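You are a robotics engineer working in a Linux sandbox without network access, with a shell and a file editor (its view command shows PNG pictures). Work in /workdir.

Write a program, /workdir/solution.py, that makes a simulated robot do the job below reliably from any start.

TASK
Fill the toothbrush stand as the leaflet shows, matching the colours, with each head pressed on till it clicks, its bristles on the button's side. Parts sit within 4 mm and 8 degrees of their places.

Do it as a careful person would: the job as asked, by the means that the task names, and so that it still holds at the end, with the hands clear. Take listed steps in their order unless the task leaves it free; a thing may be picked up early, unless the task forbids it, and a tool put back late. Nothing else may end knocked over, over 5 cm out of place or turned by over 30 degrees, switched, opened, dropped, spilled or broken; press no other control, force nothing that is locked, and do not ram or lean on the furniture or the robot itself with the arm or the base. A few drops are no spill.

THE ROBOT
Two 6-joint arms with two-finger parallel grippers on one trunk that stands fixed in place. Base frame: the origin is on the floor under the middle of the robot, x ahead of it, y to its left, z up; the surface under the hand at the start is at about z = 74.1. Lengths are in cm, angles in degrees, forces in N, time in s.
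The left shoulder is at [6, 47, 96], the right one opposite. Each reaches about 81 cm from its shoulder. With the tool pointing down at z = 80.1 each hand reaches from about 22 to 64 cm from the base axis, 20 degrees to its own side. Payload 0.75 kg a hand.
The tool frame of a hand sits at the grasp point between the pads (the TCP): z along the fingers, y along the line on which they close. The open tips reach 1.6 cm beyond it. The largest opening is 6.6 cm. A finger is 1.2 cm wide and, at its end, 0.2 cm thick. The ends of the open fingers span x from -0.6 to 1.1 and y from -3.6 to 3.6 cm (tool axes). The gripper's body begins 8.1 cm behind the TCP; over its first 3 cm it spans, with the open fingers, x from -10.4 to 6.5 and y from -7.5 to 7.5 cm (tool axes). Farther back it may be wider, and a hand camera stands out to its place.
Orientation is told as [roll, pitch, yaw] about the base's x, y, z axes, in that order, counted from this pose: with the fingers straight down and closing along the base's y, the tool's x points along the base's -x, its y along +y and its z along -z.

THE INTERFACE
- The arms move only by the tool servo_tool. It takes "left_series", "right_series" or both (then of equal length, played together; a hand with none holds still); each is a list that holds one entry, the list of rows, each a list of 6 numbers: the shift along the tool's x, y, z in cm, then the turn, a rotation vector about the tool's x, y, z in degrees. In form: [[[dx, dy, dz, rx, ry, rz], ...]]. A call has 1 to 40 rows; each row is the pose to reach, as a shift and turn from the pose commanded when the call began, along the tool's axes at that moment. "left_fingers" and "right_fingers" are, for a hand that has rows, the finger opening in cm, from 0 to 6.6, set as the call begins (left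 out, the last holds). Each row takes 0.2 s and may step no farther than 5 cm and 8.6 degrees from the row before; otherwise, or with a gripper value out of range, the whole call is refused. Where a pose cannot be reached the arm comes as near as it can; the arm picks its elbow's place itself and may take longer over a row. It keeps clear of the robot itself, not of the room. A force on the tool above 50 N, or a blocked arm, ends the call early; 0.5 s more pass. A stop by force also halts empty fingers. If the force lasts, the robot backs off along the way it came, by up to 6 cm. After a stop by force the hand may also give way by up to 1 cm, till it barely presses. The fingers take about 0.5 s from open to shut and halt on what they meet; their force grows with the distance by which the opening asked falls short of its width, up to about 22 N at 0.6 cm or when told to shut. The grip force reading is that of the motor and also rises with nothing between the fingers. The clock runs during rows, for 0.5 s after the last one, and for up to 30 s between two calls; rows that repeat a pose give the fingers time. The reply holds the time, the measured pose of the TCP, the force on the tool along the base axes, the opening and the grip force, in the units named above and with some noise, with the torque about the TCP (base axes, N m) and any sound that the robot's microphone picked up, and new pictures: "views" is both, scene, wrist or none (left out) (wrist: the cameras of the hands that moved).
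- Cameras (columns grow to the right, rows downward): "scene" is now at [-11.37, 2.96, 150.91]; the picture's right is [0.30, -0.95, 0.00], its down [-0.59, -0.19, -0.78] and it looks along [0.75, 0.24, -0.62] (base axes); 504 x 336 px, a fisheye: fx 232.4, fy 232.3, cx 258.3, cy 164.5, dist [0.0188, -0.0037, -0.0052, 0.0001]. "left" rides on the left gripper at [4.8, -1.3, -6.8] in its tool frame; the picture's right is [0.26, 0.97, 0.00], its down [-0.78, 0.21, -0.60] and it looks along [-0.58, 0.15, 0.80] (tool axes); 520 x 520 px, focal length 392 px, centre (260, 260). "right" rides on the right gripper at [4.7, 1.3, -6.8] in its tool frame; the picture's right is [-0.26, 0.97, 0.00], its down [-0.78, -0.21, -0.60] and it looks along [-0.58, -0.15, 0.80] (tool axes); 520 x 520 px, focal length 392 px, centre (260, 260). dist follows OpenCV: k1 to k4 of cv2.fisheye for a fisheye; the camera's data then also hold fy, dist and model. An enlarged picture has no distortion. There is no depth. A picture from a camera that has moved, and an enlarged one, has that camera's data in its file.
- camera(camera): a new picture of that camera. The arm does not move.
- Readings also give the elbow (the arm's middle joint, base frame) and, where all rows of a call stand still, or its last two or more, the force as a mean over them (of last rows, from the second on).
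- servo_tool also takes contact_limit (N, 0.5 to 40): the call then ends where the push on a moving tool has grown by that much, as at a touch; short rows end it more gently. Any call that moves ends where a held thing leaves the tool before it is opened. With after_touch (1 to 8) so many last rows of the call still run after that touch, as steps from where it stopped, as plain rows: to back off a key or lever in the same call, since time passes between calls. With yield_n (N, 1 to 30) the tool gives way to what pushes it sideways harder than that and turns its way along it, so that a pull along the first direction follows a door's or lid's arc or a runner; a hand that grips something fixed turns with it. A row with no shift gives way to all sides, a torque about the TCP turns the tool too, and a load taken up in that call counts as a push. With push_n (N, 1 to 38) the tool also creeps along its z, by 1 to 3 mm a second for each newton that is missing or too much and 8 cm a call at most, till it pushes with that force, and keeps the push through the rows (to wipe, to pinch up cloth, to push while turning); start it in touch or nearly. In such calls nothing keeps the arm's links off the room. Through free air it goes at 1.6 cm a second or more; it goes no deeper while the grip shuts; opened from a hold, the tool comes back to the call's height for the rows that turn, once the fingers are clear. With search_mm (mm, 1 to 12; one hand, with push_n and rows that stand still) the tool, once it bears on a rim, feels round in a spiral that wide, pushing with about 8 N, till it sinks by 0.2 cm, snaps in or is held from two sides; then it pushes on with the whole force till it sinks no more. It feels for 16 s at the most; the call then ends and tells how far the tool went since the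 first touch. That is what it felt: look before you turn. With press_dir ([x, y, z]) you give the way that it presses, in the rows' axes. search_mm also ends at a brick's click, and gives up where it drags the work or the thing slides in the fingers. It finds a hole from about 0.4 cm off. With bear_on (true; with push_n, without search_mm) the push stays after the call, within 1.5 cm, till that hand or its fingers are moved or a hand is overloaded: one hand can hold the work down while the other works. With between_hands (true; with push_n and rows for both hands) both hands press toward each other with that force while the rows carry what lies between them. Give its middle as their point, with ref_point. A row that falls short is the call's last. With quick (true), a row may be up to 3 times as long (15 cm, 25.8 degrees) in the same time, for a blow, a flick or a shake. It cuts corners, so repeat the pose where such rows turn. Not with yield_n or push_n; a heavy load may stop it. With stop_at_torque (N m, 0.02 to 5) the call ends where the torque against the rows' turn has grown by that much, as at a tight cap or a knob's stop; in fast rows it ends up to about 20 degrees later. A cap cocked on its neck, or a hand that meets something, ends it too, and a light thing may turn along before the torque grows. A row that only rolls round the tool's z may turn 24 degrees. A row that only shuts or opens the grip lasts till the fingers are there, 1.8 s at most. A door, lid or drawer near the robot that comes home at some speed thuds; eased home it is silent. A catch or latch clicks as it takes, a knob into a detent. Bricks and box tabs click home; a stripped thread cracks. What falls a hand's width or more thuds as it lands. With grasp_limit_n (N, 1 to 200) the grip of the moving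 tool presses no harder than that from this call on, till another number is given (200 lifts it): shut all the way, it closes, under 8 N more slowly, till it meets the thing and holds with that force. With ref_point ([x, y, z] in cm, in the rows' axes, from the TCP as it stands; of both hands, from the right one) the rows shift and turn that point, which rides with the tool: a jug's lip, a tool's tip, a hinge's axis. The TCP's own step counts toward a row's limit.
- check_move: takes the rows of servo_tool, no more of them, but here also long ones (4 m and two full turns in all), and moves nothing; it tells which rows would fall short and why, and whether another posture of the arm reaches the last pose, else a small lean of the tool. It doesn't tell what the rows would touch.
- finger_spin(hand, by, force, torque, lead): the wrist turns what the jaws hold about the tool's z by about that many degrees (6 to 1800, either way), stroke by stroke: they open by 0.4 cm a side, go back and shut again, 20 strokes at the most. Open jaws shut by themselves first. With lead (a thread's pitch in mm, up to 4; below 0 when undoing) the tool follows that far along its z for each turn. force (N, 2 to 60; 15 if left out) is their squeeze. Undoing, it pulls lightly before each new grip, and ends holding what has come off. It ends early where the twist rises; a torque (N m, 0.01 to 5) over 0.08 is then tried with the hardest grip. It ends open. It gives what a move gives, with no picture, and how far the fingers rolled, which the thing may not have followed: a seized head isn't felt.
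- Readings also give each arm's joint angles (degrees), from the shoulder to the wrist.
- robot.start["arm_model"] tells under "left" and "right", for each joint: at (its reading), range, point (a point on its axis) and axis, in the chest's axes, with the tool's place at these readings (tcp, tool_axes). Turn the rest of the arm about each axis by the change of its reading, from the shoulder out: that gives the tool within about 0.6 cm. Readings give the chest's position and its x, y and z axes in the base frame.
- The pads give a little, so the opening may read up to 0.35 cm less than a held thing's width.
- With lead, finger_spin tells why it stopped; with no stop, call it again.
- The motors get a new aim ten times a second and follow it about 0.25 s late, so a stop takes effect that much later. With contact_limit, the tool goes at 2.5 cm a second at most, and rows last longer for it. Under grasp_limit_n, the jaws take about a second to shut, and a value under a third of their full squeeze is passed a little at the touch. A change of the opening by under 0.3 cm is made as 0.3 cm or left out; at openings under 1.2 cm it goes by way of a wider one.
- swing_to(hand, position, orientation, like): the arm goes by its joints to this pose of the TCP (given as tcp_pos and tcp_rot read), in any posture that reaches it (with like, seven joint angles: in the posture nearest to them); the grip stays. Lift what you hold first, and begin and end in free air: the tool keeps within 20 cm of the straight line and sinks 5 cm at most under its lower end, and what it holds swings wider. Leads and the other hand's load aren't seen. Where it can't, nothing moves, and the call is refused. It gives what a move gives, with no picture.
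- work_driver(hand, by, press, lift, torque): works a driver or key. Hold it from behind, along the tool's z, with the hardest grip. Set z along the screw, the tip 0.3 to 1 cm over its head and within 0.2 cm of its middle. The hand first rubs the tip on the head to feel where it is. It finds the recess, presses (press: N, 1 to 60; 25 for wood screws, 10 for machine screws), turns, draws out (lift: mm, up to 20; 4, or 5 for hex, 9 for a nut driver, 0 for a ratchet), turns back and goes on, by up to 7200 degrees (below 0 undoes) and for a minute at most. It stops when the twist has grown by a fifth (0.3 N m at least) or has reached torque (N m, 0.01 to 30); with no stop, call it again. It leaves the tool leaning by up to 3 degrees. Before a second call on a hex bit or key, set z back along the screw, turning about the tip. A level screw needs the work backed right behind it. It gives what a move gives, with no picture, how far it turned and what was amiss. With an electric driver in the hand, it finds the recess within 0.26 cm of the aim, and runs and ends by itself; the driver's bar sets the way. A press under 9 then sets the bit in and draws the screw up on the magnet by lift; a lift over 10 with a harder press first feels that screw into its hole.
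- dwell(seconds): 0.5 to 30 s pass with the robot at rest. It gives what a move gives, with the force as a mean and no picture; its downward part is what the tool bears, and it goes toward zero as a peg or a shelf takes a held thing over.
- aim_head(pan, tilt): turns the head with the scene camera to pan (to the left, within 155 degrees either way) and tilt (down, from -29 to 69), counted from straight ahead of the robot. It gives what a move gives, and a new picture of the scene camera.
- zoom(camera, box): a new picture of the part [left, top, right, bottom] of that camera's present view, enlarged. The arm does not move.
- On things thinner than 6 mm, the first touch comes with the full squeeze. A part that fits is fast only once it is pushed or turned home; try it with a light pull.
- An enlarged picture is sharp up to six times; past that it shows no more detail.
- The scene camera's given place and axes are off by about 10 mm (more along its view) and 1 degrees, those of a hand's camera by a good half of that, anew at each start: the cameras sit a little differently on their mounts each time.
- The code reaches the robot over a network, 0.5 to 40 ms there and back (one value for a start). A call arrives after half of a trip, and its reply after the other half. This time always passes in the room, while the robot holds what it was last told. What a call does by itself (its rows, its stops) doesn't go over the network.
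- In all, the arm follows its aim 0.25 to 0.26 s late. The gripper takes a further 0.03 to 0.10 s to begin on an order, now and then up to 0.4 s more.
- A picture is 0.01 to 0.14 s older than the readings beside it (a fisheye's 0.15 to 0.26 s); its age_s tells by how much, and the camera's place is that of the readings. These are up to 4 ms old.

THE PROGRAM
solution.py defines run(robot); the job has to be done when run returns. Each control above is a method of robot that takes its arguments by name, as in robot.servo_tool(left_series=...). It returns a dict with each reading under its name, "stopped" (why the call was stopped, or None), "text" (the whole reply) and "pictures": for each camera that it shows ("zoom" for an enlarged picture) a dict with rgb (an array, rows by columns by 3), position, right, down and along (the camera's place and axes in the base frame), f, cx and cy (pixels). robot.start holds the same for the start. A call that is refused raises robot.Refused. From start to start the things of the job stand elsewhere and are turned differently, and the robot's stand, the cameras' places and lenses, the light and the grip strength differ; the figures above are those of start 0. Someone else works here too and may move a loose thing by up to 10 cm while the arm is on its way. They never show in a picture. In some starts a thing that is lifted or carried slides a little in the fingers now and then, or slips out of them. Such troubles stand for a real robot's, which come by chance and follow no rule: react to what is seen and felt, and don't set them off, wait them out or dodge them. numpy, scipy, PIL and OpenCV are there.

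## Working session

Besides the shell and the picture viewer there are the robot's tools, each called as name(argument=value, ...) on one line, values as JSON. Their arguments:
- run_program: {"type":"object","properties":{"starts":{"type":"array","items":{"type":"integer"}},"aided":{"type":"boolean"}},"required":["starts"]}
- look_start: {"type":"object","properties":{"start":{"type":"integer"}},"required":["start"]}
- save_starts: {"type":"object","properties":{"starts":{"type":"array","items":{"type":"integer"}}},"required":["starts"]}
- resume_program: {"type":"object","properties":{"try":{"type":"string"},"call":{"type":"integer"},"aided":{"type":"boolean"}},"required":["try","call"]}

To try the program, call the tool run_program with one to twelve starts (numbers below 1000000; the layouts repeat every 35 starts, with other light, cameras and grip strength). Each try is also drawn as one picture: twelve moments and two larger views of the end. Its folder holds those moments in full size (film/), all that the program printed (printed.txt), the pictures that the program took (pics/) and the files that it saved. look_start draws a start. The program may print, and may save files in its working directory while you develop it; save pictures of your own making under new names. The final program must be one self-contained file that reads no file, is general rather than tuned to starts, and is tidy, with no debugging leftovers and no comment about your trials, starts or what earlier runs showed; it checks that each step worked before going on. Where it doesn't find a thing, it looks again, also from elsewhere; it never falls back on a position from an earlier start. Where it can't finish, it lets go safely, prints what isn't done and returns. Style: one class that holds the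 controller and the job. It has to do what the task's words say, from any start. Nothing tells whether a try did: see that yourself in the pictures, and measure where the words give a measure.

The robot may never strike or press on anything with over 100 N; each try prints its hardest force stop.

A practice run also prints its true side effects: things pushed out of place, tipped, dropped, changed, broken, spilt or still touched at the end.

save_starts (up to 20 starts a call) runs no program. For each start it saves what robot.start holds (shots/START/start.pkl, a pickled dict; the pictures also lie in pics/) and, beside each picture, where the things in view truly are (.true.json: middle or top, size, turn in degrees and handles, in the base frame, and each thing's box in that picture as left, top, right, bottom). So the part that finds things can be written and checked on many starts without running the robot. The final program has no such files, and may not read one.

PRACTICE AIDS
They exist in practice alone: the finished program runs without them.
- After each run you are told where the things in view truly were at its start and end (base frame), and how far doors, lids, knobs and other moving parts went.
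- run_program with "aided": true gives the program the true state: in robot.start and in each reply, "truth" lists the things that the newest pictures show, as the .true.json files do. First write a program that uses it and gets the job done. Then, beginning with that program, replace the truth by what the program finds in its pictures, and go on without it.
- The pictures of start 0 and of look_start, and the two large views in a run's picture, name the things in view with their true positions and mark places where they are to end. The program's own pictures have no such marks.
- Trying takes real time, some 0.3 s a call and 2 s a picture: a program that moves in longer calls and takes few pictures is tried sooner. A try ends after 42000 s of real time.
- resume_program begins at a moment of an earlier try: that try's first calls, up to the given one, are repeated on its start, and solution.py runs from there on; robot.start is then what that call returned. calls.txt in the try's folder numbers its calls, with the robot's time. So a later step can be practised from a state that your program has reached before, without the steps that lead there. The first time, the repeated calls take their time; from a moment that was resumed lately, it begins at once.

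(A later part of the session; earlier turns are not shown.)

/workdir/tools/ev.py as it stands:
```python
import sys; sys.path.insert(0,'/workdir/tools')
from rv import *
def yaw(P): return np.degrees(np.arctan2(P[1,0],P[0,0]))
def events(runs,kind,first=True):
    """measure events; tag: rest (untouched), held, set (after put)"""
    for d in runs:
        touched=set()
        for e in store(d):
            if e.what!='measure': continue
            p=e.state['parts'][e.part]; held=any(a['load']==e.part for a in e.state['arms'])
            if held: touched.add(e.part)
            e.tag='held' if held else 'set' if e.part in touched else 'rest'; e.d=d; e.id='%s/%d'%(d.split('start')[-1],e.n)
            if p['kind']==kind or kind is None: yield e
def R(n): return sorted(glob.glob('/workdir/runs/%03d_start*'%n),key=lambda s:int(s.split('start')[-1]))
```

run_program(starts=[596,600,604,607,610,613,616,618,620,623,626,629])

```text
start 596: the program ran to its end; ended at 1802 s after 1172 calls; force stops 0; side effects: none; picture: runs/036_start596/film.png
truly, at the start (base frame, cm): blue toothbrush handle middle [48.7, -34.5, 81.5], turned -97.0 degrees; blue marker ring middle [37.5, -20.9, 74.3], turned -29.0 degrees; brush head cover middle [60.1, 9.7, 77.9], turned 122.0 degrees; pink toothbrush handle middle [53.1, 3.4, 81.5], turned -97.0 degrees; pink marker ring middle [35.4, -4.6, 74.3], turned 125.0 degrees; brush head cover middle [27.7, -33.7, 77.9], turned 36.0 degrees; green toothbrush handle middle [49.3, -29.3, 81.5], turned -97.0 degrees; green marker ring middle [38.4, 0.6, 74.3], turned 74.0 degrees; brush head cover middle [31.7, 16.1, 77.9], turned 32.0 degrees; yellow toothbrush handle middle [53.7, 8.5, 81.5], turned -97.0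 degrees; yellow marker ring middle [34.1, -11.0, 74.3], turned 95.0 degrees; brush head cover middle [25.9, -27.5, 74.4], turned 87.0 degrees; mint toothpaste tube middle [41.5, 23.3, 80.4], turned 115.0 degrees; dental floss dispenser middle [27.9, -14.8, 75.5], turned 113.0 degrees; sand timer middle [30.0, -1.2, 77.1], turned 7.0 degrees; tooth mug middle [45.5, -41.6, 77.7], turned 9.0 degrees
truly, at the end (base frame, cm): blue toothbrush handle middle [45.9, -2.4, 82.0], turned -98.0 degrees; brush head cover middle [45.1, -8.9, 90.2], turned 84.0 degrees; pink toothbrush handle middle [45.1, -8.9, 82.0], turned -98.0 degrees; pink marker ring middle [45.1, -8.8, 87.1], turned 117.0 degrees; brush head cover middle [43.6, -21.9, 90.2], turned 56.0 degrees; green toothbrush handle middle [44.4, -15.4, 82.0], turned -99.0 degrees; green marker ring middle [44.4, -15.4, 87.1], turned 79.0 degrees; brush head cover middle [44.4, -15.3, 90.2], turned 7.0 degrees; yellow toothbrush handle middle [43.6, -21.9, 82.0], turned -98.0 degrees; yellow marker ring middle [43.7, -21.9, 87.1], turned 85.0 degrees; brush head cover middle [46.0, -2.3, 90.2], turned -102.0 degrees; mint toothpaste tube middle [51.8, -3.2, 80.9], turned -96.0 degrees; dental floss dispenser middle [51.2, -9.6, 76.8], turned 105.0 degrees; sand timer middle [50.4, -16.2, 78.5], turned -11.0 degrees; tooth mug middle [49.6, -22.6, 78.2], turned -85.0 degrees; new brush head middle [45.0, -8.9, 91.1], turned -97.0 degrees
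The stand is filled.

start 600: the program ran to its end; ended at 1951 s after 1232 calls; force stops 0; side effects: none; picture: runs/036_start600/film.png
truly, at the start (base frame, cm): blue toothbrush handle middle [46.3, -31.3, 82.1], turned -99.0 degrees; blue marker ring middle [34.0, -2.2, 74.9], turned 174.0 degrees; brush head cover middle [28.4, 15.4, 75.1], turned 79.0 degrees; pink toothbrush handle middle [52.7, 7.8, 82.1], turned -99.0 degrees; pink marker ring middle [37.8, -7.2, 74.9], turned 105.0 degrees; brush head cover middle [28.9, -33.9, 79.4], turned -1.0 degrees; green toothbrush handle middle [47.2, -26.0, 82.1], turned -99.0 degrees; green marker ring middle [37.8, -2.3, 74.9], turned -162.0 degrees; brush head cover middle [55.9, 24.8, 79.4], turned 102.0 degrees; yellow toothbrush handle middle [53.5, 13.1, 82.1], turned -99.0 degrees; yellow marker ring middle [33.4, -18.8, 74.9], turned 50.0 degrees; brush head cover middle [55.4, -18.5, 78.6], turned 174.0 degrees; mint toothpaste tube middle [67.5, 14.1, 80.3], turned -55.0 degrees; dental floss dispenser middle [27.2, -8.2, 76.1], turned -162.0 degrees; sand timer middle [68.1, 20.7, 77.8], turned 2.0 degrees; tooth mug middle [42.5, -38.2, 78.3], turned -54.0 degrees
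truly, at the end (base frame, cm): blue toothbrush handle middle [45.1, 1.8, 82.7], turned -100.0 degrees; blue marker ring middle [45.1, 1.7, 87.9], turned 165.0 degrees; brush head cover middle [45.2, 1.8, 91.0], turned 132.0 degrees; pink toothbrush handle middle [44.0, -4.7, 82.7], turned -100.0 degrees; pink marker ring middle [44.1, -4.6, 87.9], turned 81.0 degrees; brush head cover middle [41.9, -17.8, 91.0], turned 18.0 degrees; green toothbrush handle middle [42.8, -11.3, 82.7], turned -99.0 degrees; green marker ring middle [42.9, -11.3, 87.9], turned 150.0 degrees; brush head cover middle [44.1, -4.7, 91.0], turned 124.0 degrees; yellow toothbrush handle middle [41.8, -17.8, 82.7], turned -100.0 degrees; yellow marker ring middle [41.9, -17.8, 87.9], turned 128.0 degrees; brush head cover middle [42.8, -11.3, 91.0], turned -134.0 degrees; mint toothpaste tube middle [51.1, 0.8, 81.6], turned 80.0 degrees; dental floss dispenser middle [50.1, -5.7, 77.5], turned -172.0 degrees; sand timer middle [49.1, -12.4, 79.1], turned 5.0 degrees; tooth mug middle [47.8, -18.9, 78.9], turned -107.0 degrees
The stand is filled.

start 604: the program ran to its end; ended at 1757 s after 1155 calls; force stops 0; side effects: none; picture: runs/036_start604/film.png
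truly, at the start (base frame, cm): blue toothbrush handle middle [58.3, -12.9, 81.6], turned -76.0 degrees; blue marker ring middle [34.8, 14.3, 74.8], turned 131.0 degrees; brush head cover middle [57.1, 18.9, 78.2], turned 90.0 degrees; pink toothbrush handle middle [48.6, 24.6, 81.6], turned -76.0 degrees; brush head cover middle [36.2, -18.4, 78.2], turned -38.0 degrees; green toothbrush handle middle [57.0, -7.8, 81.6], turned -76.0 degrees; green marker ring middle [41.6, -8.4, 74.8], turned -99.0 degrees; brush head cover middle [33.3, 32.8, 79.0], turned 134.0 degrees; yellow toothbrush handle middle [47.3, 29.7, 81.6], turned -76.0 degrees; yellow marker ring middle [33.9, 10.5, 74.8], turned -168.0 degrees; brush head cover middle [29.8, 1.2, 74.8], turned -74.0 degrees; mint toothpaste tube middle [53.6, 41.9, 79.7], turned 95.0 degrees; dental floss dispenser middle [40.5, -29.4, 75.8], turned 5.0 degrees; sand timer middle [24.1, 29.9, 77.4], turned -45.0 degrees; tooth mug middle [60.4, -26.6, 78.0], turned -118.0 degrees; new brush head middle [34.6, 21.0, 77.7], turned -76.0 degrees
truly, at the end (base frame, cm): blue toothbrush handle middle [44.4, 15.8, 82.1], turned -75.0 degrees; blue marker ring middle [44.3, 15.8, 87.0], turned 130.0 degrees; brush head cover middle [45.9, 9.7, 89.9], turned 100.0 degrees; pink toothbrush handle middle [45.9, 9.8, 82.1], turned -76.0 degrees; brush head cover middle [47.4, 3.8, 89.9], turned -41.0 degrees; green toothbrush handle middle [47.5, 3.8, 82.1], turned -75.0 degrees; brush head cover middle [44.3, 15.9, 89.9], turned 112.0 degrees; yellow toothbrush handle middle [49.1, -2.4, 82.1], turned -75.0 degrees; yellow marker ring middle [49.0, -2.4, 87.0], turned 177.0 degrees; brush head cover middle [49.1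, -2.4, 89.9], turned -89.0 degrees; mint toothpaste tube middle [49.9, 17.4, 81.1], turned 107.0 degrees; dental floss dispenser middle [51.5, 11.2, 77.2], turned 153.0 degrees; sand timer middle [53.0, 5.2, 78.7], turned 30.0 degrees; tooth mug middle [54.7, -0.8, 78.5], turned -119.0 degrees; new brush head middle [44.3, 15.8, 90.8], turned -77.0 degrees; new brush head middle [49.0, -2.4, 90.8], turned -72.0 degrees
The stand is filled.

start 607: the program ran to its end; ended at 1723 s after 1179 calls; force stops 0; side effects: none; picture: runs/036_start607/film.png
truly, at the start (base frame, cm): blue toothbrush handle middle [51.4, -24.6, 83.1], turned -89.0 degrees; blue marker ring middle [34.3, -0.1, 75.8], turned 101.0 degrees; brush head cover middle [28.9, 13.8, 79.5], turned -4.0 degrees; pink toothbrush handle middle [50.9, 14.4, 83.1], turned -89.0 degrees; pink marker ring middle [37.3, -6.0, 75.8], turned -89.0 degrees; brush head cover middle [63.7, -29.5, 79.5], turned 115.0 degrees; green toothbrush handle middle [51.4, -19.3, 83.1], turned -89.0 degrees; green marker ring middle [37.9, 5.5, 75.8], turned -62.0 degrees; brush head cover middle [36.4, 33.3, 80.4], turned 117.0 degrees; yellow toothbrush handle middle [50.8, 19.8, 83.1], turned -89.0 degrees; yellow marker ring middle [38.7, -11.5, 75.8], turned -99.0 degrees; brush head cover middle [36.5, -38.5, 80.4], turned -174.0 degrees; mint toothpaste tube middle [57.7, 15.2, 81.2], turned -161.0 degrees; dental floss dispenser middle [28.9, -0.8, 77.0], turned 109.0 degrees; sand timer middle [64.8, 23.2, 78.7], turned 22.0 degrees; tooth mug middle [58.5, -21.8, 78.4], turned -30.0 degrees
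truly, at the end (base frame, cm): blue toothbrush handle middle [44.5, 7.4, 83.6], turned -89.0 degrees; blue marker ring middle [44.5, 7.4, 88.9], turned 119.0 degrees; brush head cover middle [44.7, -5.8, 92.0], turned -57.0 degrees; pink toothbrush handle middle [44.6, 0.8, 83.6], turned -88.0 degrees; pink marker ring middle [44.6, 0.7, 88.9], turned -101.0 degrees; brush head cover middle [44.6, 0.8, 92.0], turned 165.0 degrees; green toothbrush handle middle [44.7, -5.8, 83.6], turned -90.0 degrees; green marker ring middle [44.7, -5.8, 88.9], turned -48.0 degrees; brush head cover middle [44.6, 7.4, 92.0], turned 100.0 degrees; yellow toothbrush handle middle [44.8, -12.5, 83.6], turned -89.0 degrees; yellow marker ring middle [44.8, -12.5, 88.9], turned -87.0 degrees; brush head cover middle [44.7, -12.5, 92.0], turned -128.0 degrees; mint toothpaste tube middle [50.7, 7.5, 82.6], turned -90.0 degrees; dental floss dispenser middle [50.6, 0.9, 78.4], turned 125.0 degrees; sand timer middle [50.8, -5.7, 80.1], turned 6.0 degrees; tooth mug middle [50.9, -12.5, 79.8], turned -61.0 degrees
The stand is filled.

start 610: the program ran to its end; ended at 2259 s after 1439 calls; force stops 0; side effects: none; picture: runs/036_start610/film.png
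truly, at the start (base frame, cm): blue toothbrush handle middle [53.8, -31.7, 80.9], turned -83.0 degrees; blue marker ring middle [34.3, -7.8, 74.3], turned 104.0 degrees; brush head cover middle [32.9, 16.3, 78.4], turned -170.0 degrees; pink toothbrush handle middle [49.0, 7.5, 80.9], turned -83.0 degrees; pink marker ring middle [37.3, -3.2, 74.3], turned -151.0 degrees; brush head cover middle [63.2, -35.5, 77.6], turned -149.0 degrees; green toothbrush handle middle [53.1, -26.4, 80.9], turned -83.0 degrees; green marker ring middle [33.6, -3.4, 74.3], turned 32.0 degrees; brush head cover middle [34.6, 25.2, 78.4], turned 146.0 degrees; yellow toothbrush handle middle [48.4, 12.8, 80.9], turned -83.0 degrees; yellow marker ring middle [45.5, -27.3, 74.3], turned 15.0 degrees; brush head cover middle [30.8, -27.7, 77.6], turned -48.0 degrees; mint toothpaste tube middle [57.3, 18.2, 79.1], turned 143.0 degrees; dental floss dispenser middle [65.6, -43.4, 75.3], turned -167.0 degrees; sand timer middle [56.3, 5.8, 76.8], turned 52.0 degrees; tooth mug middle [35.6, -41.8, 77.0], turned 175.0 degrees
truly, at the end (base frame, cm): blue toothbrush handle middle [43.8, -1.2, 81.3], turned -85.0 degrees; brush head cover middle [43.9, -1.2, 88.9], turned 158.0 degrees; pink toothbrush handle middle [44.6, -7.1, 81.3], turned -83.0 degrees; pink marker ring middle [44.6, -7.1, 86.1], turned -121.0 degrees; brush head cover middle [45.3, -13.1, 88.9], turned -79.0 degrees; green toothbrush handle middle [45.3, -13.1, 81.3], turned -84.0 degrees; green marker ring middle [45.4, -13.1, 86.1], turned 80.0 degrees; brush head cover middle [46.1, -19.1, 88.9], turned 157.0 degrees; yellow toothbrush handle middle [46.1, -19.1, 81.3], turned -83.0 degrees; yellow marker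 ring middle [46.0, -19.2, 86.1], turned -54.0 degrees; brush head cover middle [44.5, -7.2, 88.9], turned -19.0 degrees; mint toothpaste tube middle [49.4, -0.5, 80.4], turned 97.0 degrees; dental floss dispenser middle [50.2, -6.4, 76.6], turned -140.0 degrees; sand timer middle [50.8, -12.4, 78.1], turned -42.0 degrees; tooth mug middle [51.6, -18.5, 77.9], turned -144.0 degrees; new brush head middle [44.5, -7.2, 89.8], turned -80.0 degrees
Trying again: the tube is not to be made out where it was let go.
The stand is filled.

start 613: the program ran to its end; ended at 2038 s after 1252 calls; force stops 0; side effects: none; picture: runs/036_start613/film.png
truly, at the start (base frame, cm): blue toothbrush handle middle [57.9, -24.5, 82.5], turned -81.0 degrees; blue marker ring middle [40.0, 7.7, 75.3], turned -93.0 degrees; brush head cover middle [57.0, 18.5, 78.9], turned 177.0 degrees; pink toothbrush handle middle [51.7, 15.1, 82.5], turned -81.0 degrees; pink marker ring middle [49.9, -19.2, 75.3], turned 77.0 degrees; brush head cover middle [73.5, -21.0, 78.9], turned 104.0 degrees; green toothbrush handle middle [57.1, -19.1, 82.5], turned -81.0 degrees; green marker ring middle [35.2, -0.8, 74.8], turned -81.0 degrees; brush head cover middle [28.5, 10.7, 75.4], turned -81.0 degrees; yellow toothbrush handle middle [50.8, 20.5, 82.5], turned -81.0 degrees; yellow marker ring middle [40.8, -10.2, 75.3], turned -85.0 degrees; brush head cover middle [60.3, -29.8, 79.8], turned 1.0 degrees; mint toothpaste tube middle [30.6, 4.9, 80.6], turned -69.0 degrees; dental floss dispenser middle [34.0, -18.1, 75.8], turned -77.0 degrees; sand timer middle [37.3, 30.9, 79.0], turned 59.0 degrees; tooth mug middle [48.0, -40.7, 78.7], turned -160.0 degrees
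truly, at the end (base frame, cm): blue toothbrush handle middle [46.5, 6.7, 83.0], turned -81.0 degrees; blue marker ring middle [46.5, 6.7, 88.2], turned -84.0 degrees; brush head cover middle [46.6, 6.7, 91.2], turned 159.0 degrees; pink toothbrush handle middle [47.6, 0.3, 83.0], turned -79.0 degrees; pink marker ring middle [47.6, 0.3, 88.2], turned -3.0 degrees; brush head cover middle [48.5, -6.2, 91.2], turned 104.0 degrees; green toothbrush handle middle [48.6, -6.2, 83.0], turned -82.0 degrees; green marker ring middle [48.6, -6.2, 88.2], turned 136.0 degrees; brush head cover middle [49.5, -12.7, 91.2], turned -153.0 degrees; yellow toothbrush handle middle [49.6, -12.7, 83.0], turned -81.0 degrees; yellow marker ring middle [49.6, -12.7, 88.2], turned -93.0 degrees; brush head cover middle [47.5, 0.3, 91.2], turned 12.0 degrees; mint toothpaste tube middle [52.5, 7.6, 81.9], turned -80.0 degrees; dental floss dispenser middle [53.5, 1.3, 77.8], turned 152.0 degrees; sand timer middle [54.4, -5.4, 79.5], turned 177.0 degrees; tooth mug middle [55.6, -11.8, 79.2], turned -177.0 degrees
The stand is filled.

start 616: the program ran to its end; ended at 2132 s after 1301 calls; force stops 0; side effects: none; picture: runs/036_start616/film.png
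truly, at the start (base frame, cm): blue toothbrush handle middle [59.5, -27.5, 82.9], turned -87.0 degrees; blue marker ring middle [43.6, -4.3, 75.8], turned -154.0 degrees; brush head cover middle [46.9, 26.0, 80.3], turned -53.0 degrees; pink toothbrush handle middle [57.7, 12.6, 82.9], turned -87.0 degrees; pink marker ring middle [42.1, -10.6, 75.8], turned 55.0 degrees; brush head cover middle [69.9, -32.6, 75.9], turned 95.0 degrees; green toothbrush handle middle [59.3, -22.0, 82.9], turned -87.0 degrees; green marker ring middle [44.4, 7.8, 75.8], turned -167.0 degrees; brush head cover middle [52.6, 22.5, 80.3], turned -79.0 degrees; yellow toothbrush handle middle [57.4, 18.1, 82.9], turned -87.0 degrees; yellow marker ring middle [42.5, 2.6, 75.8], turned -145.0 degrees; brush head cover middle [37.6, -26.2, 79.4], turned 7.0 degrees; mint toothpaste tube middle [58.9, 23.6, 81.9], turned 158.0 degrees; dental floss dispenser middle [38.4, -34.6, 76.3], turned 98.0 degrees; sand timer middle [35.2, 26.0, 75.9], turned 91.0 degrees; tooth mug middle [59.4, -41.4, 79.2], turned 53.0 degrees
truly, at the end (base frame, cm): blue toothbrush handle middle [51.7, 4.7, 83.4], turned -86.0 degrees; blue marker ring middle [51.8, 4.6, 88.5], turned -150.0 degrees; brush head cover middle [51.7, 4.7, 91.5], turned -38.0 degrees; pink toothbrush handle middle [52.0, -1.7, 83.4], turned -87.0 degrees; pink marker ring middle [51.9, -1.7, 88.5], turned 81.0 degrees; brush head cover middle [52.6, -14.6, 91.5], turned 111.0 degrees; green toothbrush handle middle [52.3, -8.1, 83.4], turned -87.0 degrees; green marker ring middle [52.3, -8.1, 88.5], turned -179.0 degrees; brush head cover middle [52.1, -1.6, 91.5], turned 24.0 degrees; yellow toothbrush handle middle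 [52.6, -14.6, 83.4], turned -87.0 degrees; yellow marker ring middle [52.6, -14.6, 88.5], turned -173.0 degrees; brush head cover middle [52.3, -8.2, 91.5], turned -67.0 degrees; mint toothpaste tube middle [57.6, 5.1, 82.4], turned -90.0 degrees; dental floss dispenser middle [57.8, -1.5, 78.3], turned 15.0 degrees; sand timer middle [58.2, -8.0, 80.0], turned -81.0 degrees; tooth mug middle [58.5, -14.4, 79.7], turned 31.0 degrees
Trying again: the tube needs another grip.
Not done: the floss is no longer to be seen in its place.

start 618: the program ran to its end; ended at 1955 s after 1283 calls; force stops 0; side effects: none; picture: runs/036_start618/film.png
truly, at the start (base frame, cm): blue toothbrush handle middle [56.1, -32.1, 81.7], turned -89.0 degrees; blue marker ring middle [46.2, 8.3, 74.5], turned -62.0 degrees; brush head cover middle [33.5, -1.4, 78.1], turned -165.0 degrees; pink toothbrush handle middle [55.3, 8.0, 81.7], turned -89.0 degrees; pink marker ring middle [51.9, -27.1, 74.5], turned -137.0 degrees; brush head cover middle [40.1, -43.0, 79.0], turned 12.0 degrees; green toothbrush handle middle [56.0, -26.6, 81.7], turned -89.0 degrees; green marker ring middle [41.7, -11.0, 74.5], turned -152.0 degrees; brush head cover middle [32.1, -4.7, 74.6], turned 86.0 degrees; yellow toothbrush handle middle [55.2, 13.5, 81.7], turned -89.0 degrees; yellow marker ring middle [38.5, -18.1, 74.5], turned 97.0 degrees; brush head cover middle [39.2, -35.6, 79.0], turned -99.0 degrees; mint toothpaste tube middle [38.9, 24.2, 80.6], turned 77.0 degrees; dental floss dispenser middle [64.5, -38.1, 75.0], turned 97.0 degrees; sand timer middle [64.3, 18.7, 77.3], turned -68.0 degrees; tooth mug middle [47.5, -40.5, 77.9], turned -44.0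 degrees
truly, at the end (base frame, cm): blue toothbrush handle middle [48.9, 0.6, 82.2], turned -90.0 degrees; blue marker ring middle [49.0, 0.7, 87.4], turned 3.0 degrees; brush head cover middle [49.0, 0.6, 90.5], turned -156.0 degrees; pink toothbrush handle middle [49.1, -6.0, 82.2], turned -89.0 degrees; pink marker ring middle [49.1, -6.0, 87.4], turned 149.0 degrees; brush head cover middle [49.2, -12.7, 90.5], turned 53.0 degrees; green toothbrush handle middle [49.2, -12.7, 82.2], turned -89.0 degrees; green marker ring middle [49.2, -12.7, 87.4], turned -138.0 degrees; brush head cover middle [49.2, -19.3, 90.5], turned -64.0 degrees; yellow toothbrush handle middle [49.3, -19.3, 82.2], turned -91.0 degrees; yellow marker ring middle [49.3, -19.4, 87.4], turned 71.0 degrees; brush head cover middle [49.1, -6.0, 90.5], turned -63.0 degrees; mint toothpaste tube middle [55.0, 0.7, 81.2], turned 92.0 degrees; dental floss dispenser middle [55.2, -6.0, 77.0], turned 116.0 degrees; tooth mug middle [55.4, -19.2, 78.4], turned -103.0 degrees; new brush head middle [49.0, -6.0, 91.5], turned -88.0 degrees
The stand is filled.

start 620: the program ran to its end; ended at 1931 s after 1238 calls; force stops 0; side effects: none; picture: runs/036_start620/film.png
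truly, at the start (base frame, cm): blue toothbrush handle middle [45.9, -46.1, 82.0], turned -104.0 degrees; blue marker ring middle [39.9, -8.7, 75.4], turned 88.0 degrees; brush head cover middle [32.1, -5.4, 78.6], turned 107.0 degrees; pink toothbrush handle middle [55.1, -8.2, 82.0], turned -104.0 degrees; pink marker ring middle [37.7, -41.9, 75.4], turned 110.0 degrees; brush head cover middle [28.4, -30.5, 78.6], turned -139.0 degrees; green toothbrush handle middle [47.1, -40.9, 82.0], turned -104.0 degrees; brush head cover middle [36.4, 3.1, 78.6], turned -179.0 degrees; yellow toothbrush handle middle [56.3, -3.1, 82.0], turned -104.0 degrees; brush head cover middle [29.8, -17.1, 78.6], turned 168.0 degrees; mint toothpaste tube middle [50.0, 10.2, 81.0], turned 78.0 degrees; dental floss dispenser middle [24.5, -43.8, 76.3], turned -42.0 degrees; sand timer middle [67.3, 6.5, 75.4], turned -102.0 degrees; tooth mug middle [53.6, -51.1, 77.6], turned -54.0 degrees; new brush head middle [41.7, -5.0, 78.2], turned -104.0 degrees; new brush head middle [43.0, 0.1, 78.2], turned -104.0 degrees
truly, at the end (base frame, cm): blue toothbrush handle middle [47.4, -14.2, 82.5], turned -104.0 degrees; blue marker ring middle [47.4, -14.2, 87.3], turned -1.0 degrees; brush head cover middle [46.0, -20.2, 90.1], turned 113.0 degrees; pink toothbrush handle middle [45.9, -20.2, 82.5], turned -104.0 degrees; pink marker ring middle [45.9, -20.2, 87.3], turned 142.0 degrees; brush head cover middle [43.0, -32.1, 90.1], turned -139.0 degrees; green toothbrush handle middle [44.5, -26.0, 82.5], turned -104.0 degrees; green marker ring middle [44.5, -26.0, 87.3], turned 148.0 degrees; brush head cover middle [44.5, -26.1, 90.1], turned -155.0 degrees; yellow toothbrush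 handle middle [43.0, -32.0, 82.5], turned -107.0 degrees; yellow marker ring middle [43.0, -32.0, 87.3], turned -97.0 degrees; brush head cover middle [47.4, -14.2, 90.1], turned 171.0 degrees; mint toothpaste tube middle [52.8, -15.5, 81.5], turned 77.0 degrees; dental floss dispenser middle [51.4, -21.6, 77.7], turned 19.0 degrees; sand timer middle [50.0, -27.5, 79.2], turned -48.0 degrees; tooth mug middle [48.5, -33.4, 79.0], turned -105.0 degrees
The stand is filled.

start 623: the program ran to its end; ended at 1851 s after 1246 calls; force stops 0; side effects: none; picture: runs/036_start623/film.png
truly, at the start (base frame, cm): blue toothbrush handle middle [57.8, -25.5, 82.7], turned -81.0 degrees; blue marker ring middle [38.0, -5.7, 75.8], turned -109.0 degrees; brush head cover middle [34.6, 28.3, 80.1], turned -109.0 degrees; pink toothbrush handle middle [52.0, 12.8, 82.7], turned -81.0 degrees; pink marker ring middle [42.4, -19.1, 75.8], turned 178.0 degrees; brush head cover middle [35.7, -24.5, 79.2], turned -128.0 degrees; green toothbrush handle middle [57.0, -20.3, 82.7], turned -81.0 degrees; green marker ring middle [36.8, 6.9, 75.8], turned -35.0 degrees; brush head cover middle [29.2, 13.2, 75.8], turned -80.0 degrees; yellow toothbrush handle middle [51.2, 18.0, 82.7], turned -81.0 degrees; yellow marker ring middle [50.0, -25.0, 75.8], turned 29.0 degrees; brush head cover middle [31.8, -8.7, 79.2], turned -56.0 degrees; mint toothpaste tube middle [41.8, 28.0, 81.7], turned -139.0 degrees; dental floss dispenser middle [42.2, -35.0, 77.7], turned 28.0 degrees; sand timer middle [48.9, 22.6, 79.3], turned 132.0 degrees; tooth mug middle [58.3, -39.1, 79.1], turned 17.0 degrees
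truly, at the end (base frame, cm): blue toothbrush handle middle [46.9, 4.9, 83.2], turned -80.0 degrees; blue marker ring middle [46.8, 4.9, 88.3], turned -62.0 degrees; brush head cover middle [46.9, 5.0, 91.3], turned -141.0 degrees; pink toothbrush handle middle [47.8, -1.6, 83.2], turned -82.0 degrees; pink marker ring middle [47.8, -1.5, 88.3], turned -100.0 degrees; brush head cover middle [47.9, -1.6, 91.3], turned -70.0 degrees; green toothbrush handle middle [48.8, -7.8, 83.2], turned -82.0 degrees; green marker ring middle [48.8, -7.8, 88.3], turned -56.0 degrees; brush head cover middle [49.9, -14.2, 91.3], turned -35.0 degrees; yellow toothbrush handle middle [49.8, -14.2, 83.2], turned -81.0 degrees; yellow marker ring middle [49.8, -14.1, 88.3], turned 24.0 degrees; brush head cover middle [48.8, -7.8, 91.3], turned -77.0 degrees; mint toothpaste tube middle [52.7, 5.7, 82.2], turned -80.0 degrees; dental floss dispenser middle [53.7, -0.6, 78.2], turned 8.0 degrees; sand timer middle [54.7, -7.1, 79.8], turned -155.0 degrees; tooth mug middle [55.6, -13.4, 79.6], turned -13.0 degrees
The stand is filled.

start 626: the program ran to its end; ended at 2028 s after 1285 calls; force stops 0; side effects: none; picture: runs/036_start626/film.png
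truly, at the start (base frame, cm): blue toothbrush handle middle [56.2, -24.7, 82.2], turned -80.0 degrees; blue marker ring middle [33.6, 1.5, 75.2], turned 74.0 degrees; brush head cover middle [56.5, 14.1, 78.7], turned -142.0 degrees; pink toothbrush handle middle [49.4, 14.5, 82.2], turned -80.0 degrees; pink marker ring middle [33.3, -2.9, 74.8], turned 102.0 degrees; brush head cover middle [30.0, -10.8, 75.3], turned 104.0 degrees; green toothbrush handle middle [55.3, -19.4, 82.2], turned -80.0 degrees; green marker ring middle [40.6, -9.4, 75.2], turned -66.0 degrees; brush head cover middle [29.2, 28.1, 79.6], turned -137.0 degrees; yellow toothbrush handle middle [48.4, 19.8, 82.2], turned -80.0 degrees; yellow marker ring middle [36.8, 6.1, 75.2], turned -149.0 degrees; brush head cover middle [34.4, -24.1, 78.7], turned -128.0 degrees; mint toothpaste tube middle [61.0, 31.2, 75.2], turned 95.0 degrees; dental floss dispenser middle [31.6, -16.5, 75.8], turned -82.0 degrees; sand timer middle [26.5, 20.3, 77.9], turned -19.0 degrees; tooth mug middle [47.9, -26.5, 78.5], turned -106.0 degrees
truly, at the end (base frame, cm): blue toothbrush handle middle [44.3, 5.9, 82.7], turned -80.0 degrees; blue marker ring middle [44.3, 5.9, 87.7], turned 83.0 degrees; brush head cover middle [44.4, 5.8, 90.7], turned -133.0 degrees; pink toothbrush handle middle [45.5, -0.4, 82.7], turned -81.0 degrees; pink marker ring middle [45.5, -0.4, 87.7], turned 155.0 degrees; brush head cover middle [47.7, -12.9, 90.7], turned 53.0 degrees; green toothbrush handle middle [46.5, -6.7, 82.7], turned -80.0 degrees; green marker ring middle [46.5, -6.7, 87.7], turned -29.0 degrees; brush head cover middle [46.6, -6.7, 90.7], turned 6.0 degrees; yellow toothbrush handle middle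 [47.7, -13.0, 82.7], turned -82.0 degrees; yellow marker ring middle [47.7, -13.0, 87.7], turned -143.0 degrees; brush head cover middle [45.5, -0.3, 90.7], turned -110.0 degrees; mint toothpaste tube middle [50.2, 6.9, 81.7], turned 99.0 degrees; dental floss dispenser middle [51.2, 0.7, 77.7], turned 106.0 degrees; sand timer middle [52.3, -5.6, 79.3], turned -50.0 degrees; tooth mug middle [53.4, -12.0, 79.0], turned -169.0 degrees
The stand is filled.

start 629: the program ran to its end; ended at 1821 s after 1177 calls; force stops 0; side effects: none; picture: runs/036_start629/film.png
truly, at the start (base frame, cm): blue toothbrush handle middle [52.3, -12.8, 83.2], turned -81.0 degrees; brush head cover middle [25.1, 19.8, 79.8], turned -130.0 degrees; pink toothbrush handle middle [46.2, 25.7, 83.2], turned -81.0 degrees; pink marker ring middle [45.0, -8.8, 76.2], turned -121.0 degrees; brush head cover middle [60.7, -10.8, 79.8], turned -121.0 degrees; green toothbrush handle middle [51.5, -7.6, 83.2], turned -81.0 degrees; green marker ring middle [33.7, 16.4, 76.2], turned -81.0 degrees; brush head cover middle [35.6, 43.3, 80.6], turned 107.0 degrees; yellow toothbrush handle middle [45.3, 31.0, 83.2], turned -81.0 degrees; yellow marker ring middle [37.3, -4.5, 76.2], turned 92.0 degrees; brush head cover middle [25.3, 13.7, 76.3], turned -89.0 degrees; mint toothpaste tube middle [54.9, 45.5, 76.2], turned -79.0 degrees; dental floss dispenser middle [33.9, -22.1, 77.7], turned -61.0 degrees; sand timer middle [30.5, 36.6, 79.8], turned 127.0 degrees; tooth mug middle [57.9, -26.1, 79.5], turned -26.0 degrees; new brush head middle [32.2, 23.5, 79.2], turned -81.0 degrees
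truly, at the end (base frame, cm): blue toothbrush handle middle [41.0, 17.6, 83.7], turned -81.0 degrees; blue marker ring middle [41.0, 17.6, 88.9], turned 165.0 degrees; brush head cover middle [42.0, 11.2, 91.9], turned -151.0 degrees; pink toothbrush handle middle [42.0, 11.2, 83.7], turned -82.0 degrees; pink marker ring middle [42.0, 11.2, 88.9], turned 165.0 degrees; brush head cover middle [43.1, 4.9, 91.9], turned -107.0 degrees; green toothbrush handle middle [43.1, 4.8, 83.7], turned -79.0 degrees; green marker ring middle [43.0, 4.7, 88.9], turned 167.0 degrees; brush head cover middle [40.9, 17.6, 91.9], turned 82.0 degrees; yellow toothbrush handle middle [44.1, -1.7, 83.7], turned -80.0 degrees; yellow marker ring middle [44.1, -1.6, 88.9], turned 73.0 degrees; brush head cover middle [44.1, -1.7, 91.9], turned 27.0 degrees; mint toothpaste tube middle [46.9, 18.5, 82.7], turned -80.0 degrees; dental floss dispenser middle [48.0, 12.2, 78.6], turned 21.0 degrees; sand timer middle [48.9, 5.7, 80.3], turned 117.0 degrees; tooth mug middle [50.0, -0.6, 80.0], turned -59.0 degrees
The stand is filled.
```

View /workdir/runs/036_start616/film.png

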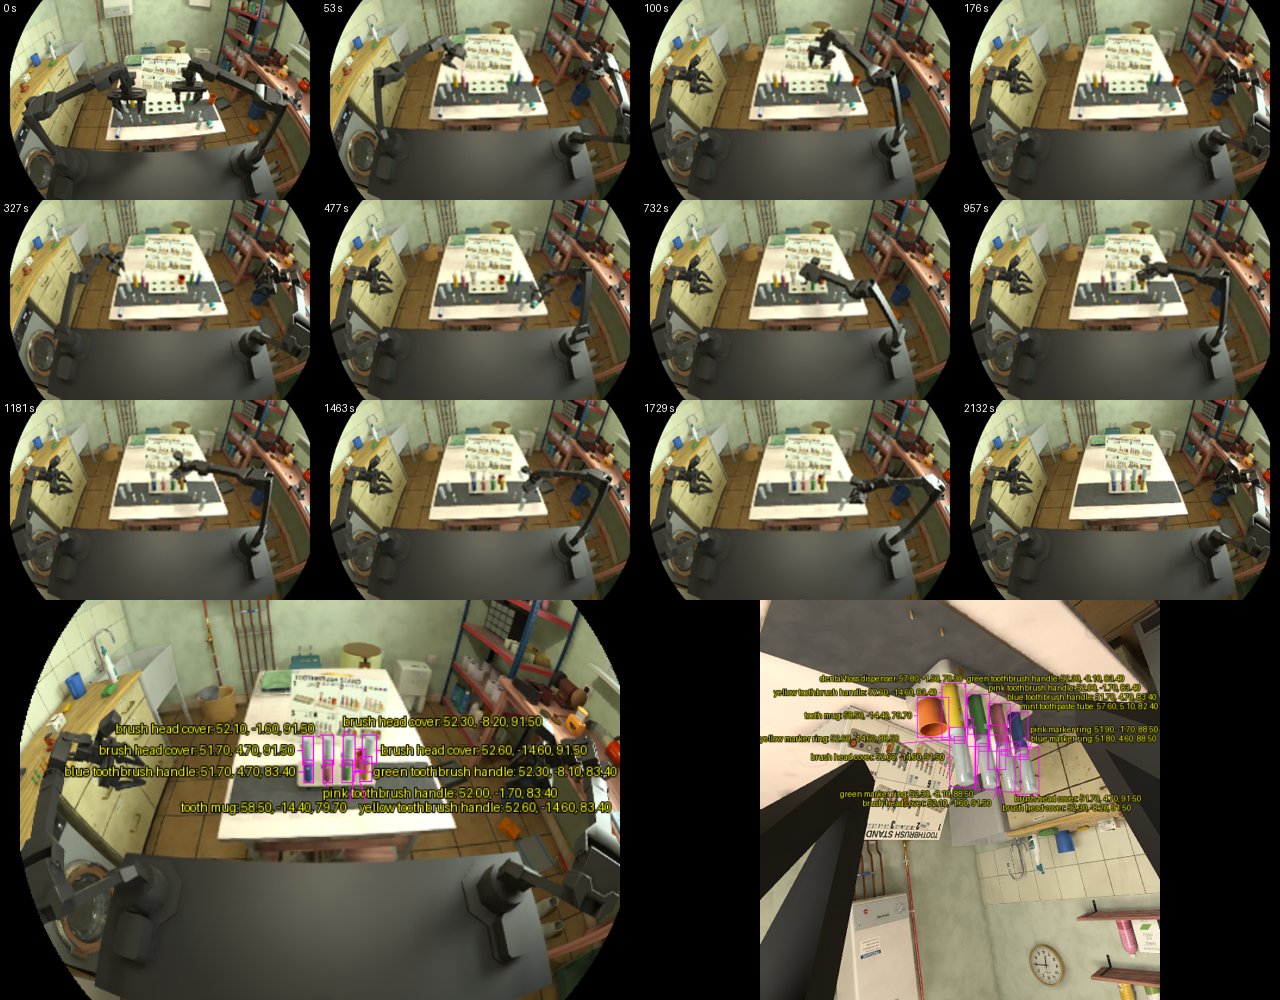

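View /workdir/runs/036_start618/film.png

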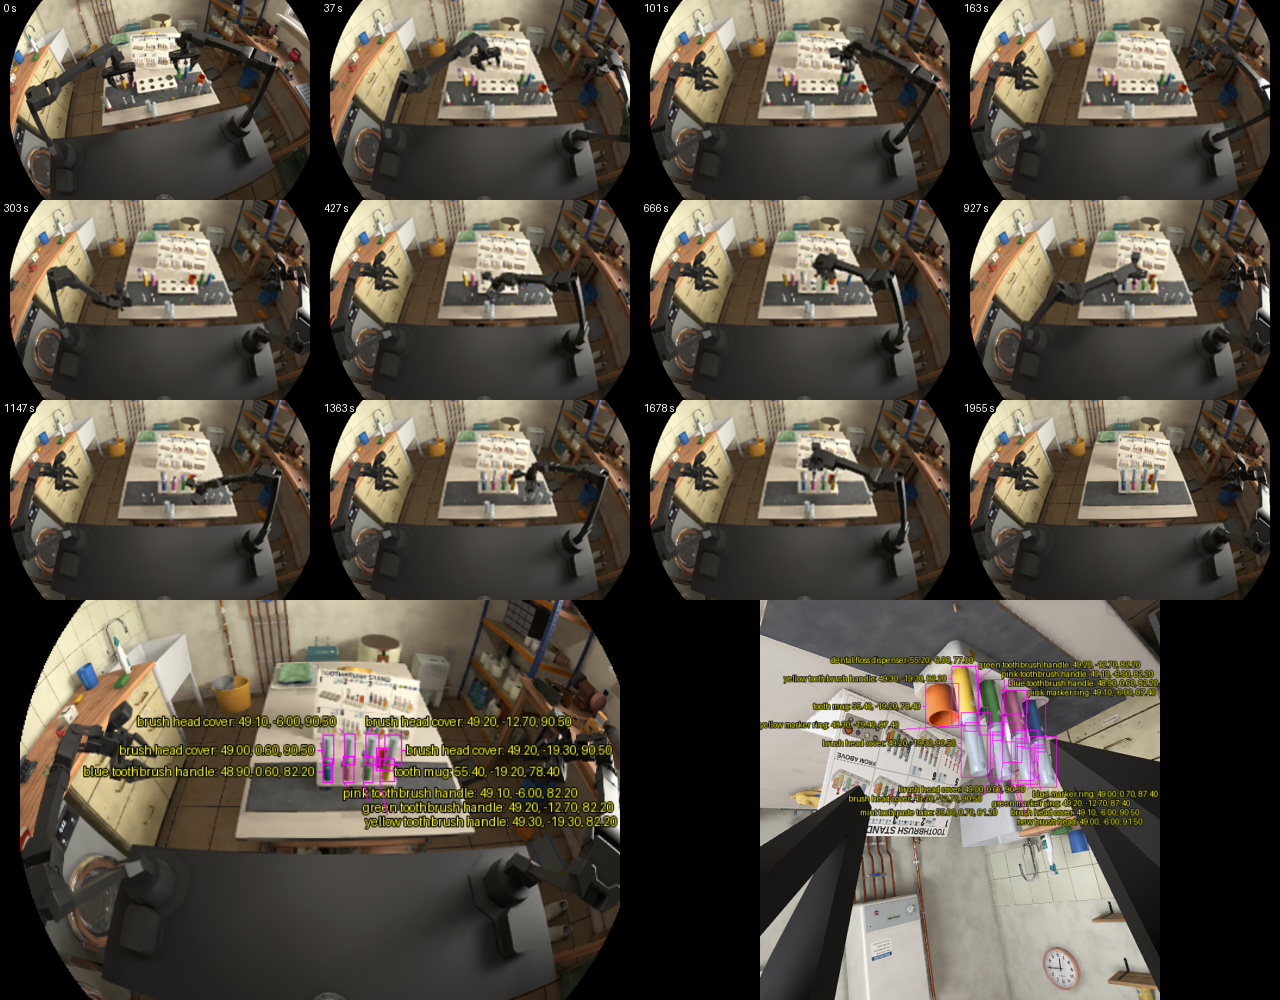

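```bash
cd /workdir; grep -n "def look_over" -A32 main.py; grep -n "def work" -A60 main.py | tail -90; ls runs/036_start616 runs/036_start616/film; ls runs/036_start616/pics | tail -12; ls runs/036_start618/pics | tail -12
```

```text
1872:    def look_over(self):
1873-        """Checks that what was put into the stand is still there."""
1874-        views = self.overview()
1875-        self.faults += [f'the {p.name} is no longer to be seen in its place' for p in self.parts if self.gone(p, views)]
1876-
1877-    def let_go(self, arm):
1878-        """Lets what a hand holds straight down till it touches, and opens the fingers."""
1879-        height = apply(self.tool(arm) @ arm.hold, arm.load.shape.corners)[:, Z].min() - self.table_top
1880-        path = self.joints_for(arm, shift(0, 0, -np.linspace(0, height, 40)) @ self.aim(arm))
1881-        with suppress(RuntimeError):
1882-            self.drive(arm, path, contact_limit=10)
1883-        with suppress(RuntimeError):
1884-            self.release(arm)
1885-            self.park(arm)
1886-
1887-    def work(self):
1888-        """Does the job as far as it can be done, and tells how it ended."""
1889-        try:
1890-            self.get_ready()
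1891-            self.fill()
1892-            self.look_over()
1893-        except Exception as trouble:
1894-            self.faults.append(str(trouble))
1895-            for arm in self.arms:
1896-                if arm.load:
1897-                    self.let_go(arm)
1898-        self.faults += [f'the {kind} for hole {hole + 1} is not in its place'
1899-                        for kinds in STEPS for kind, hole in self.open_seats(kinds)]
1900-        print(f"Not done: {'; '.join(self.faults)}." if self.faults else 'The stand is filled.')
1901-
1902-
1903-def run(robot):
1904-    StandFiller(robot).work()
1887:    def work(self):
1888-        """Does the job as far as it can be done, and tells how it ended."""
1889-        try:
1890-            self.get_ready()
1891-            self.fill()
1892-            self.look_over()
1893-        except Exception as trouble:
1894-            self.faults.append(str(trouble))
1895-            for arm in self.arms:
1896-                if arm.load:
1897-                    self.let_go(arm)
1898-        self.faults += [f'the {kind} for hole {hole + 1} is not in its place'
1899-                        for kinds in STEPS for kind, hole in self.open_seats(kinds)]
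1900-        print(f"Not done: {'; '.join(self.faults)}." if self.faults else 'The stand is filled.')
1901-
1902-
1903-def run(robot):
1904-    StandFiller(robot).work()
runs/036_start616:
calls.txt
film
film.png
pics
printed.txt
solution.py

runs/036_start616/film:
00_0s.png
01_53s.png
02_100s.png
03_176s.png
04_327s.png
05_477s.png
06_732s.png
07_957s.png
08_1181s.png
09_1463s.png
10_1729s.png
11_2132s.png
991_zoom.json
991_zoom.png
992_zoom.json
992_zoom.png
993_zoom.json
993_zoom.png
997_zoom.json
997_zoom.png
998_zoom.json
998_zoom.png
999_zoom.json
999_zoom.png
994_zoom.json
994_zoom.png
995_zoom.json
995_zoom.png
996_zoom.json
996_zoom.png
997_zoom.json
997_zoom.png
998_left.json
998_left.png
999_right.json
999_right.png
```

```bash
cd /workdir; grep -n "def gone" -A16 main.py; grep -n "def overview" -A34 main.py; grep -n "^def colour_match" -A14 main.py; grep -n "^def exposed" -A11 main.py; cat tools/endcheck.py; ls runs/036_start616/pics | sort -n | tail -16 | tr '\n' ' '; echo; ls runs/036_start618/pics | sort -n | tail -16 | tr '\n' ' '
```

```text
1750:    def gone(self, part, views):
1751-        """Whether the views show a part's place without the part."""
1752-        fit = self.fit(part, part.pose, views, (0.1, 0.1, 0.1, 1, 1, 2))
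1753-        return fit.seen > 0.6 and fit.match < 0.19
1754-
1755-    def review(self):
1756-        """Checks that the loose parts are still where they were, and finds those that aren't."""
1757-        views = self.overview()
1758-        for part in self.parts:
1759-            if part.pose is not None and not part.done and self.gone(part, views):
1760-                part.pose = None
1761-        if any(part.pose is None for part in self.parts):
1762-            self.search(views + self.survey(views, self.table_spots(), 2))
1763-
1764-    def open_seats(self, kinds):
1765-        """The kinds and holes of a step that are still to be filled; inner holes come first."""
1766-        holes = {'floss': [5], 'timer': [6], 'mug': [7], 'tube': [4]}
1747:    def overview(self):
1748-        return [self.panorama()] + [self.photo(arm) for arm in self.arms]
1749-
1750-    def gone(self, part, views):
1751-        """Whether the views show a part's place without the part."""
1752-        fit = self.fit(part, part.pose, views, (0.1, 0.1, 0.1, 1, 1, 2))
1753-        return fit.seen > 0.6 and fit.match < 0.19
1754-
1755-    def review(self):
1756-        """Checks that the loose parts are still where they were, and finds those that aren't."""
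1757-        views = self.overview()
1758-        for part in self.parts:
1759-            if part.pose is not None and not part.done and self.gone(part, views):
1760-                part.pose = None
1761-        if any(part.pose is None for part in self.parts):
1762-            self.search(views + self.survey(views, self.table_spots(), 2))
1763-
1764-    def open_seats(self, kinds):
1765-        """The kinds and holes of a step that are still to be filled; inner holes come first."""
1766-        holes = {'floss': [5], 'timer': [6], 'mug': [7], 'tube': [4]}
1767-        return [(kind, hole) for kind in kinds for hole in holes.get(kind, (1, 2, 0, 3)) if not self.seated(hole, kind)]
1768-
1769-    def candidates(self, kinds):
1770-        """The parts of a step that have been found and not given up, each with every open seat that it may take.
1771-
1772-        A part that is askew in a seat is the only one for that seat.
1773-        """
1774-        pairs, loose = [], [part for part in self.parts if part.pose is not None and not part.done]
1775-        for kind, hole in self.open_seats(kinds):
1776-            fitting = [part for part in loose if part.kind == kind and part.hole in (None, hole)]
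1777-            fitting = [part for part in fitting if part.place.hole == hole] or fitting
1778-            pairs += [(part, self.seat(kind, hole)) for part in fitting if part.failures < 8]
1779-        return pairs
1780-
1781-    def next_move(self, kinds):
583:def colour_match(shape, pose, views, blockers):
584-    """The share of a part's surface in sight that has the colour it should."""
585-    faces, matched, total = shape.faces, 0, 1e-9
586-    for view in views:
587-        facing = (unit(apply(inv(pose), view.pose[:3, 3]) - faces.at) * faces.normal).sum(1)
588-        i = np.flatnonzero(facing > 0.4)
589-        i = i[::len(i) // 120 + 1]
590-        i = i[exposed(shape, pose, view, faces.at[i], blockers)[1]]
591-        if len(i):
592-            rgb = sample(view.colours, project(view, apply(pose, faces.at[i])))
593-            weight = faces.area[i] * facing[i] * np.where(np.isin(faces.colour[i], [*HUES, 'bristle']), 4, 1)
594-            matched, total = matched + weight @ likenesses(rgb, faces.colour[i]), total + weight.sum()
595-    return matched / total
596-
597-
508:def exposed(shape, pose, view, points, blockers):
509-    """Which points of a part the part itself leaves in sight, and which of these the view shows.
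510-
511-    A blocker that only touches the part at a point doesn't hide that point.
512-    """
513-    eye, world = view.pose[:3, 3], apply(pose, points)
514-    bare = ~hidden(shape.solids, apply(inv(pose), eye), points, -0.03)
515-    covered = hidden(view.robot, eye, world, 0.12) | hidden(blockers, eye, world + 0.4 * unit(eye - world), 0.12)
516-    return bare, bare & in_frame(view, project(view, world), 3) & ~covered
517-
518-
519-def outline(shape, pose, view, blockers):
import sys,collections; sys.path.insert(0,'/workdir/tools')
from ev import *
D=collections.defaultdict(list); ims=[]
for d in R(29)+R(30):
    if d.endswith('496'): continue
    L=pickle.load(open(d+'/log.pkl','rb')); s,_=revive(d,store(d)[-1])
    class Fake:
        class Refused(Exception): pass
        n=len(L)-12
        def __getattr__(f,name):
            def g(**kw):
                f.n+=1; assert L[f.n][0]==name
                r=dict(L[f.n][2]); r['pictures']={k:dict(v,rgb=cv2.imread(picfile(d,f.n))[...,::-1].copy()) for k,v in r['pictures'].items()}; return r
            return g
    s.robot=Fake(); V=[s.panorama()]+[s.photo(a) for a in s.arms]
    for p in s.parts:
        f=s.fit(p,p.pose,V,(.1,.1,.1,1,1,2)); D[p.kind].append((f.seen,f.match))
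    ims.append(crop(V[0],s.on_stand(grid(STAND_X,STAND_Y,(-2,18))),250,1.0,[],d[-3:]))
    if d.endswith('510'): cv2.imwrite('/tmp/b.png',crop(V[0],s.on_stand(grid((-6,25),(-20,20),(-2,30))),900,1.0)[...,::-1])
for k,v in D.items():
    v=np.array(v); m=v[v[:,0]>.6,1]; print(k,len(v),'seen',len(m),np.sort(m)[:6])
sheet(ims[:12],6)
1356_zoom.json 1356_zoom.png 1357_zoom.json 1357_zoom.png 1358_zoom.json 1358_zoom.png 1359_zoom.json 1359_zoom.png 1360_zoom.json 1360_zoom.png 1361_zoom.json 1361_zoom.png 1362_left.json 1362_left.png 1363_right.json 1363_right.png 
1336_zoom.json 1336_zoom.png 1337_zoom.json 1337_zoom.png 1338_zoom.json 1338_zoom.png 1339_zoom.json 1339_zoom.png 1340_zoom.json 1340_zoom.png 1341_zoom.json 1341_zoom.png 1342_left.json 1342_left.png 1343_right.json 1343_right.png 
```

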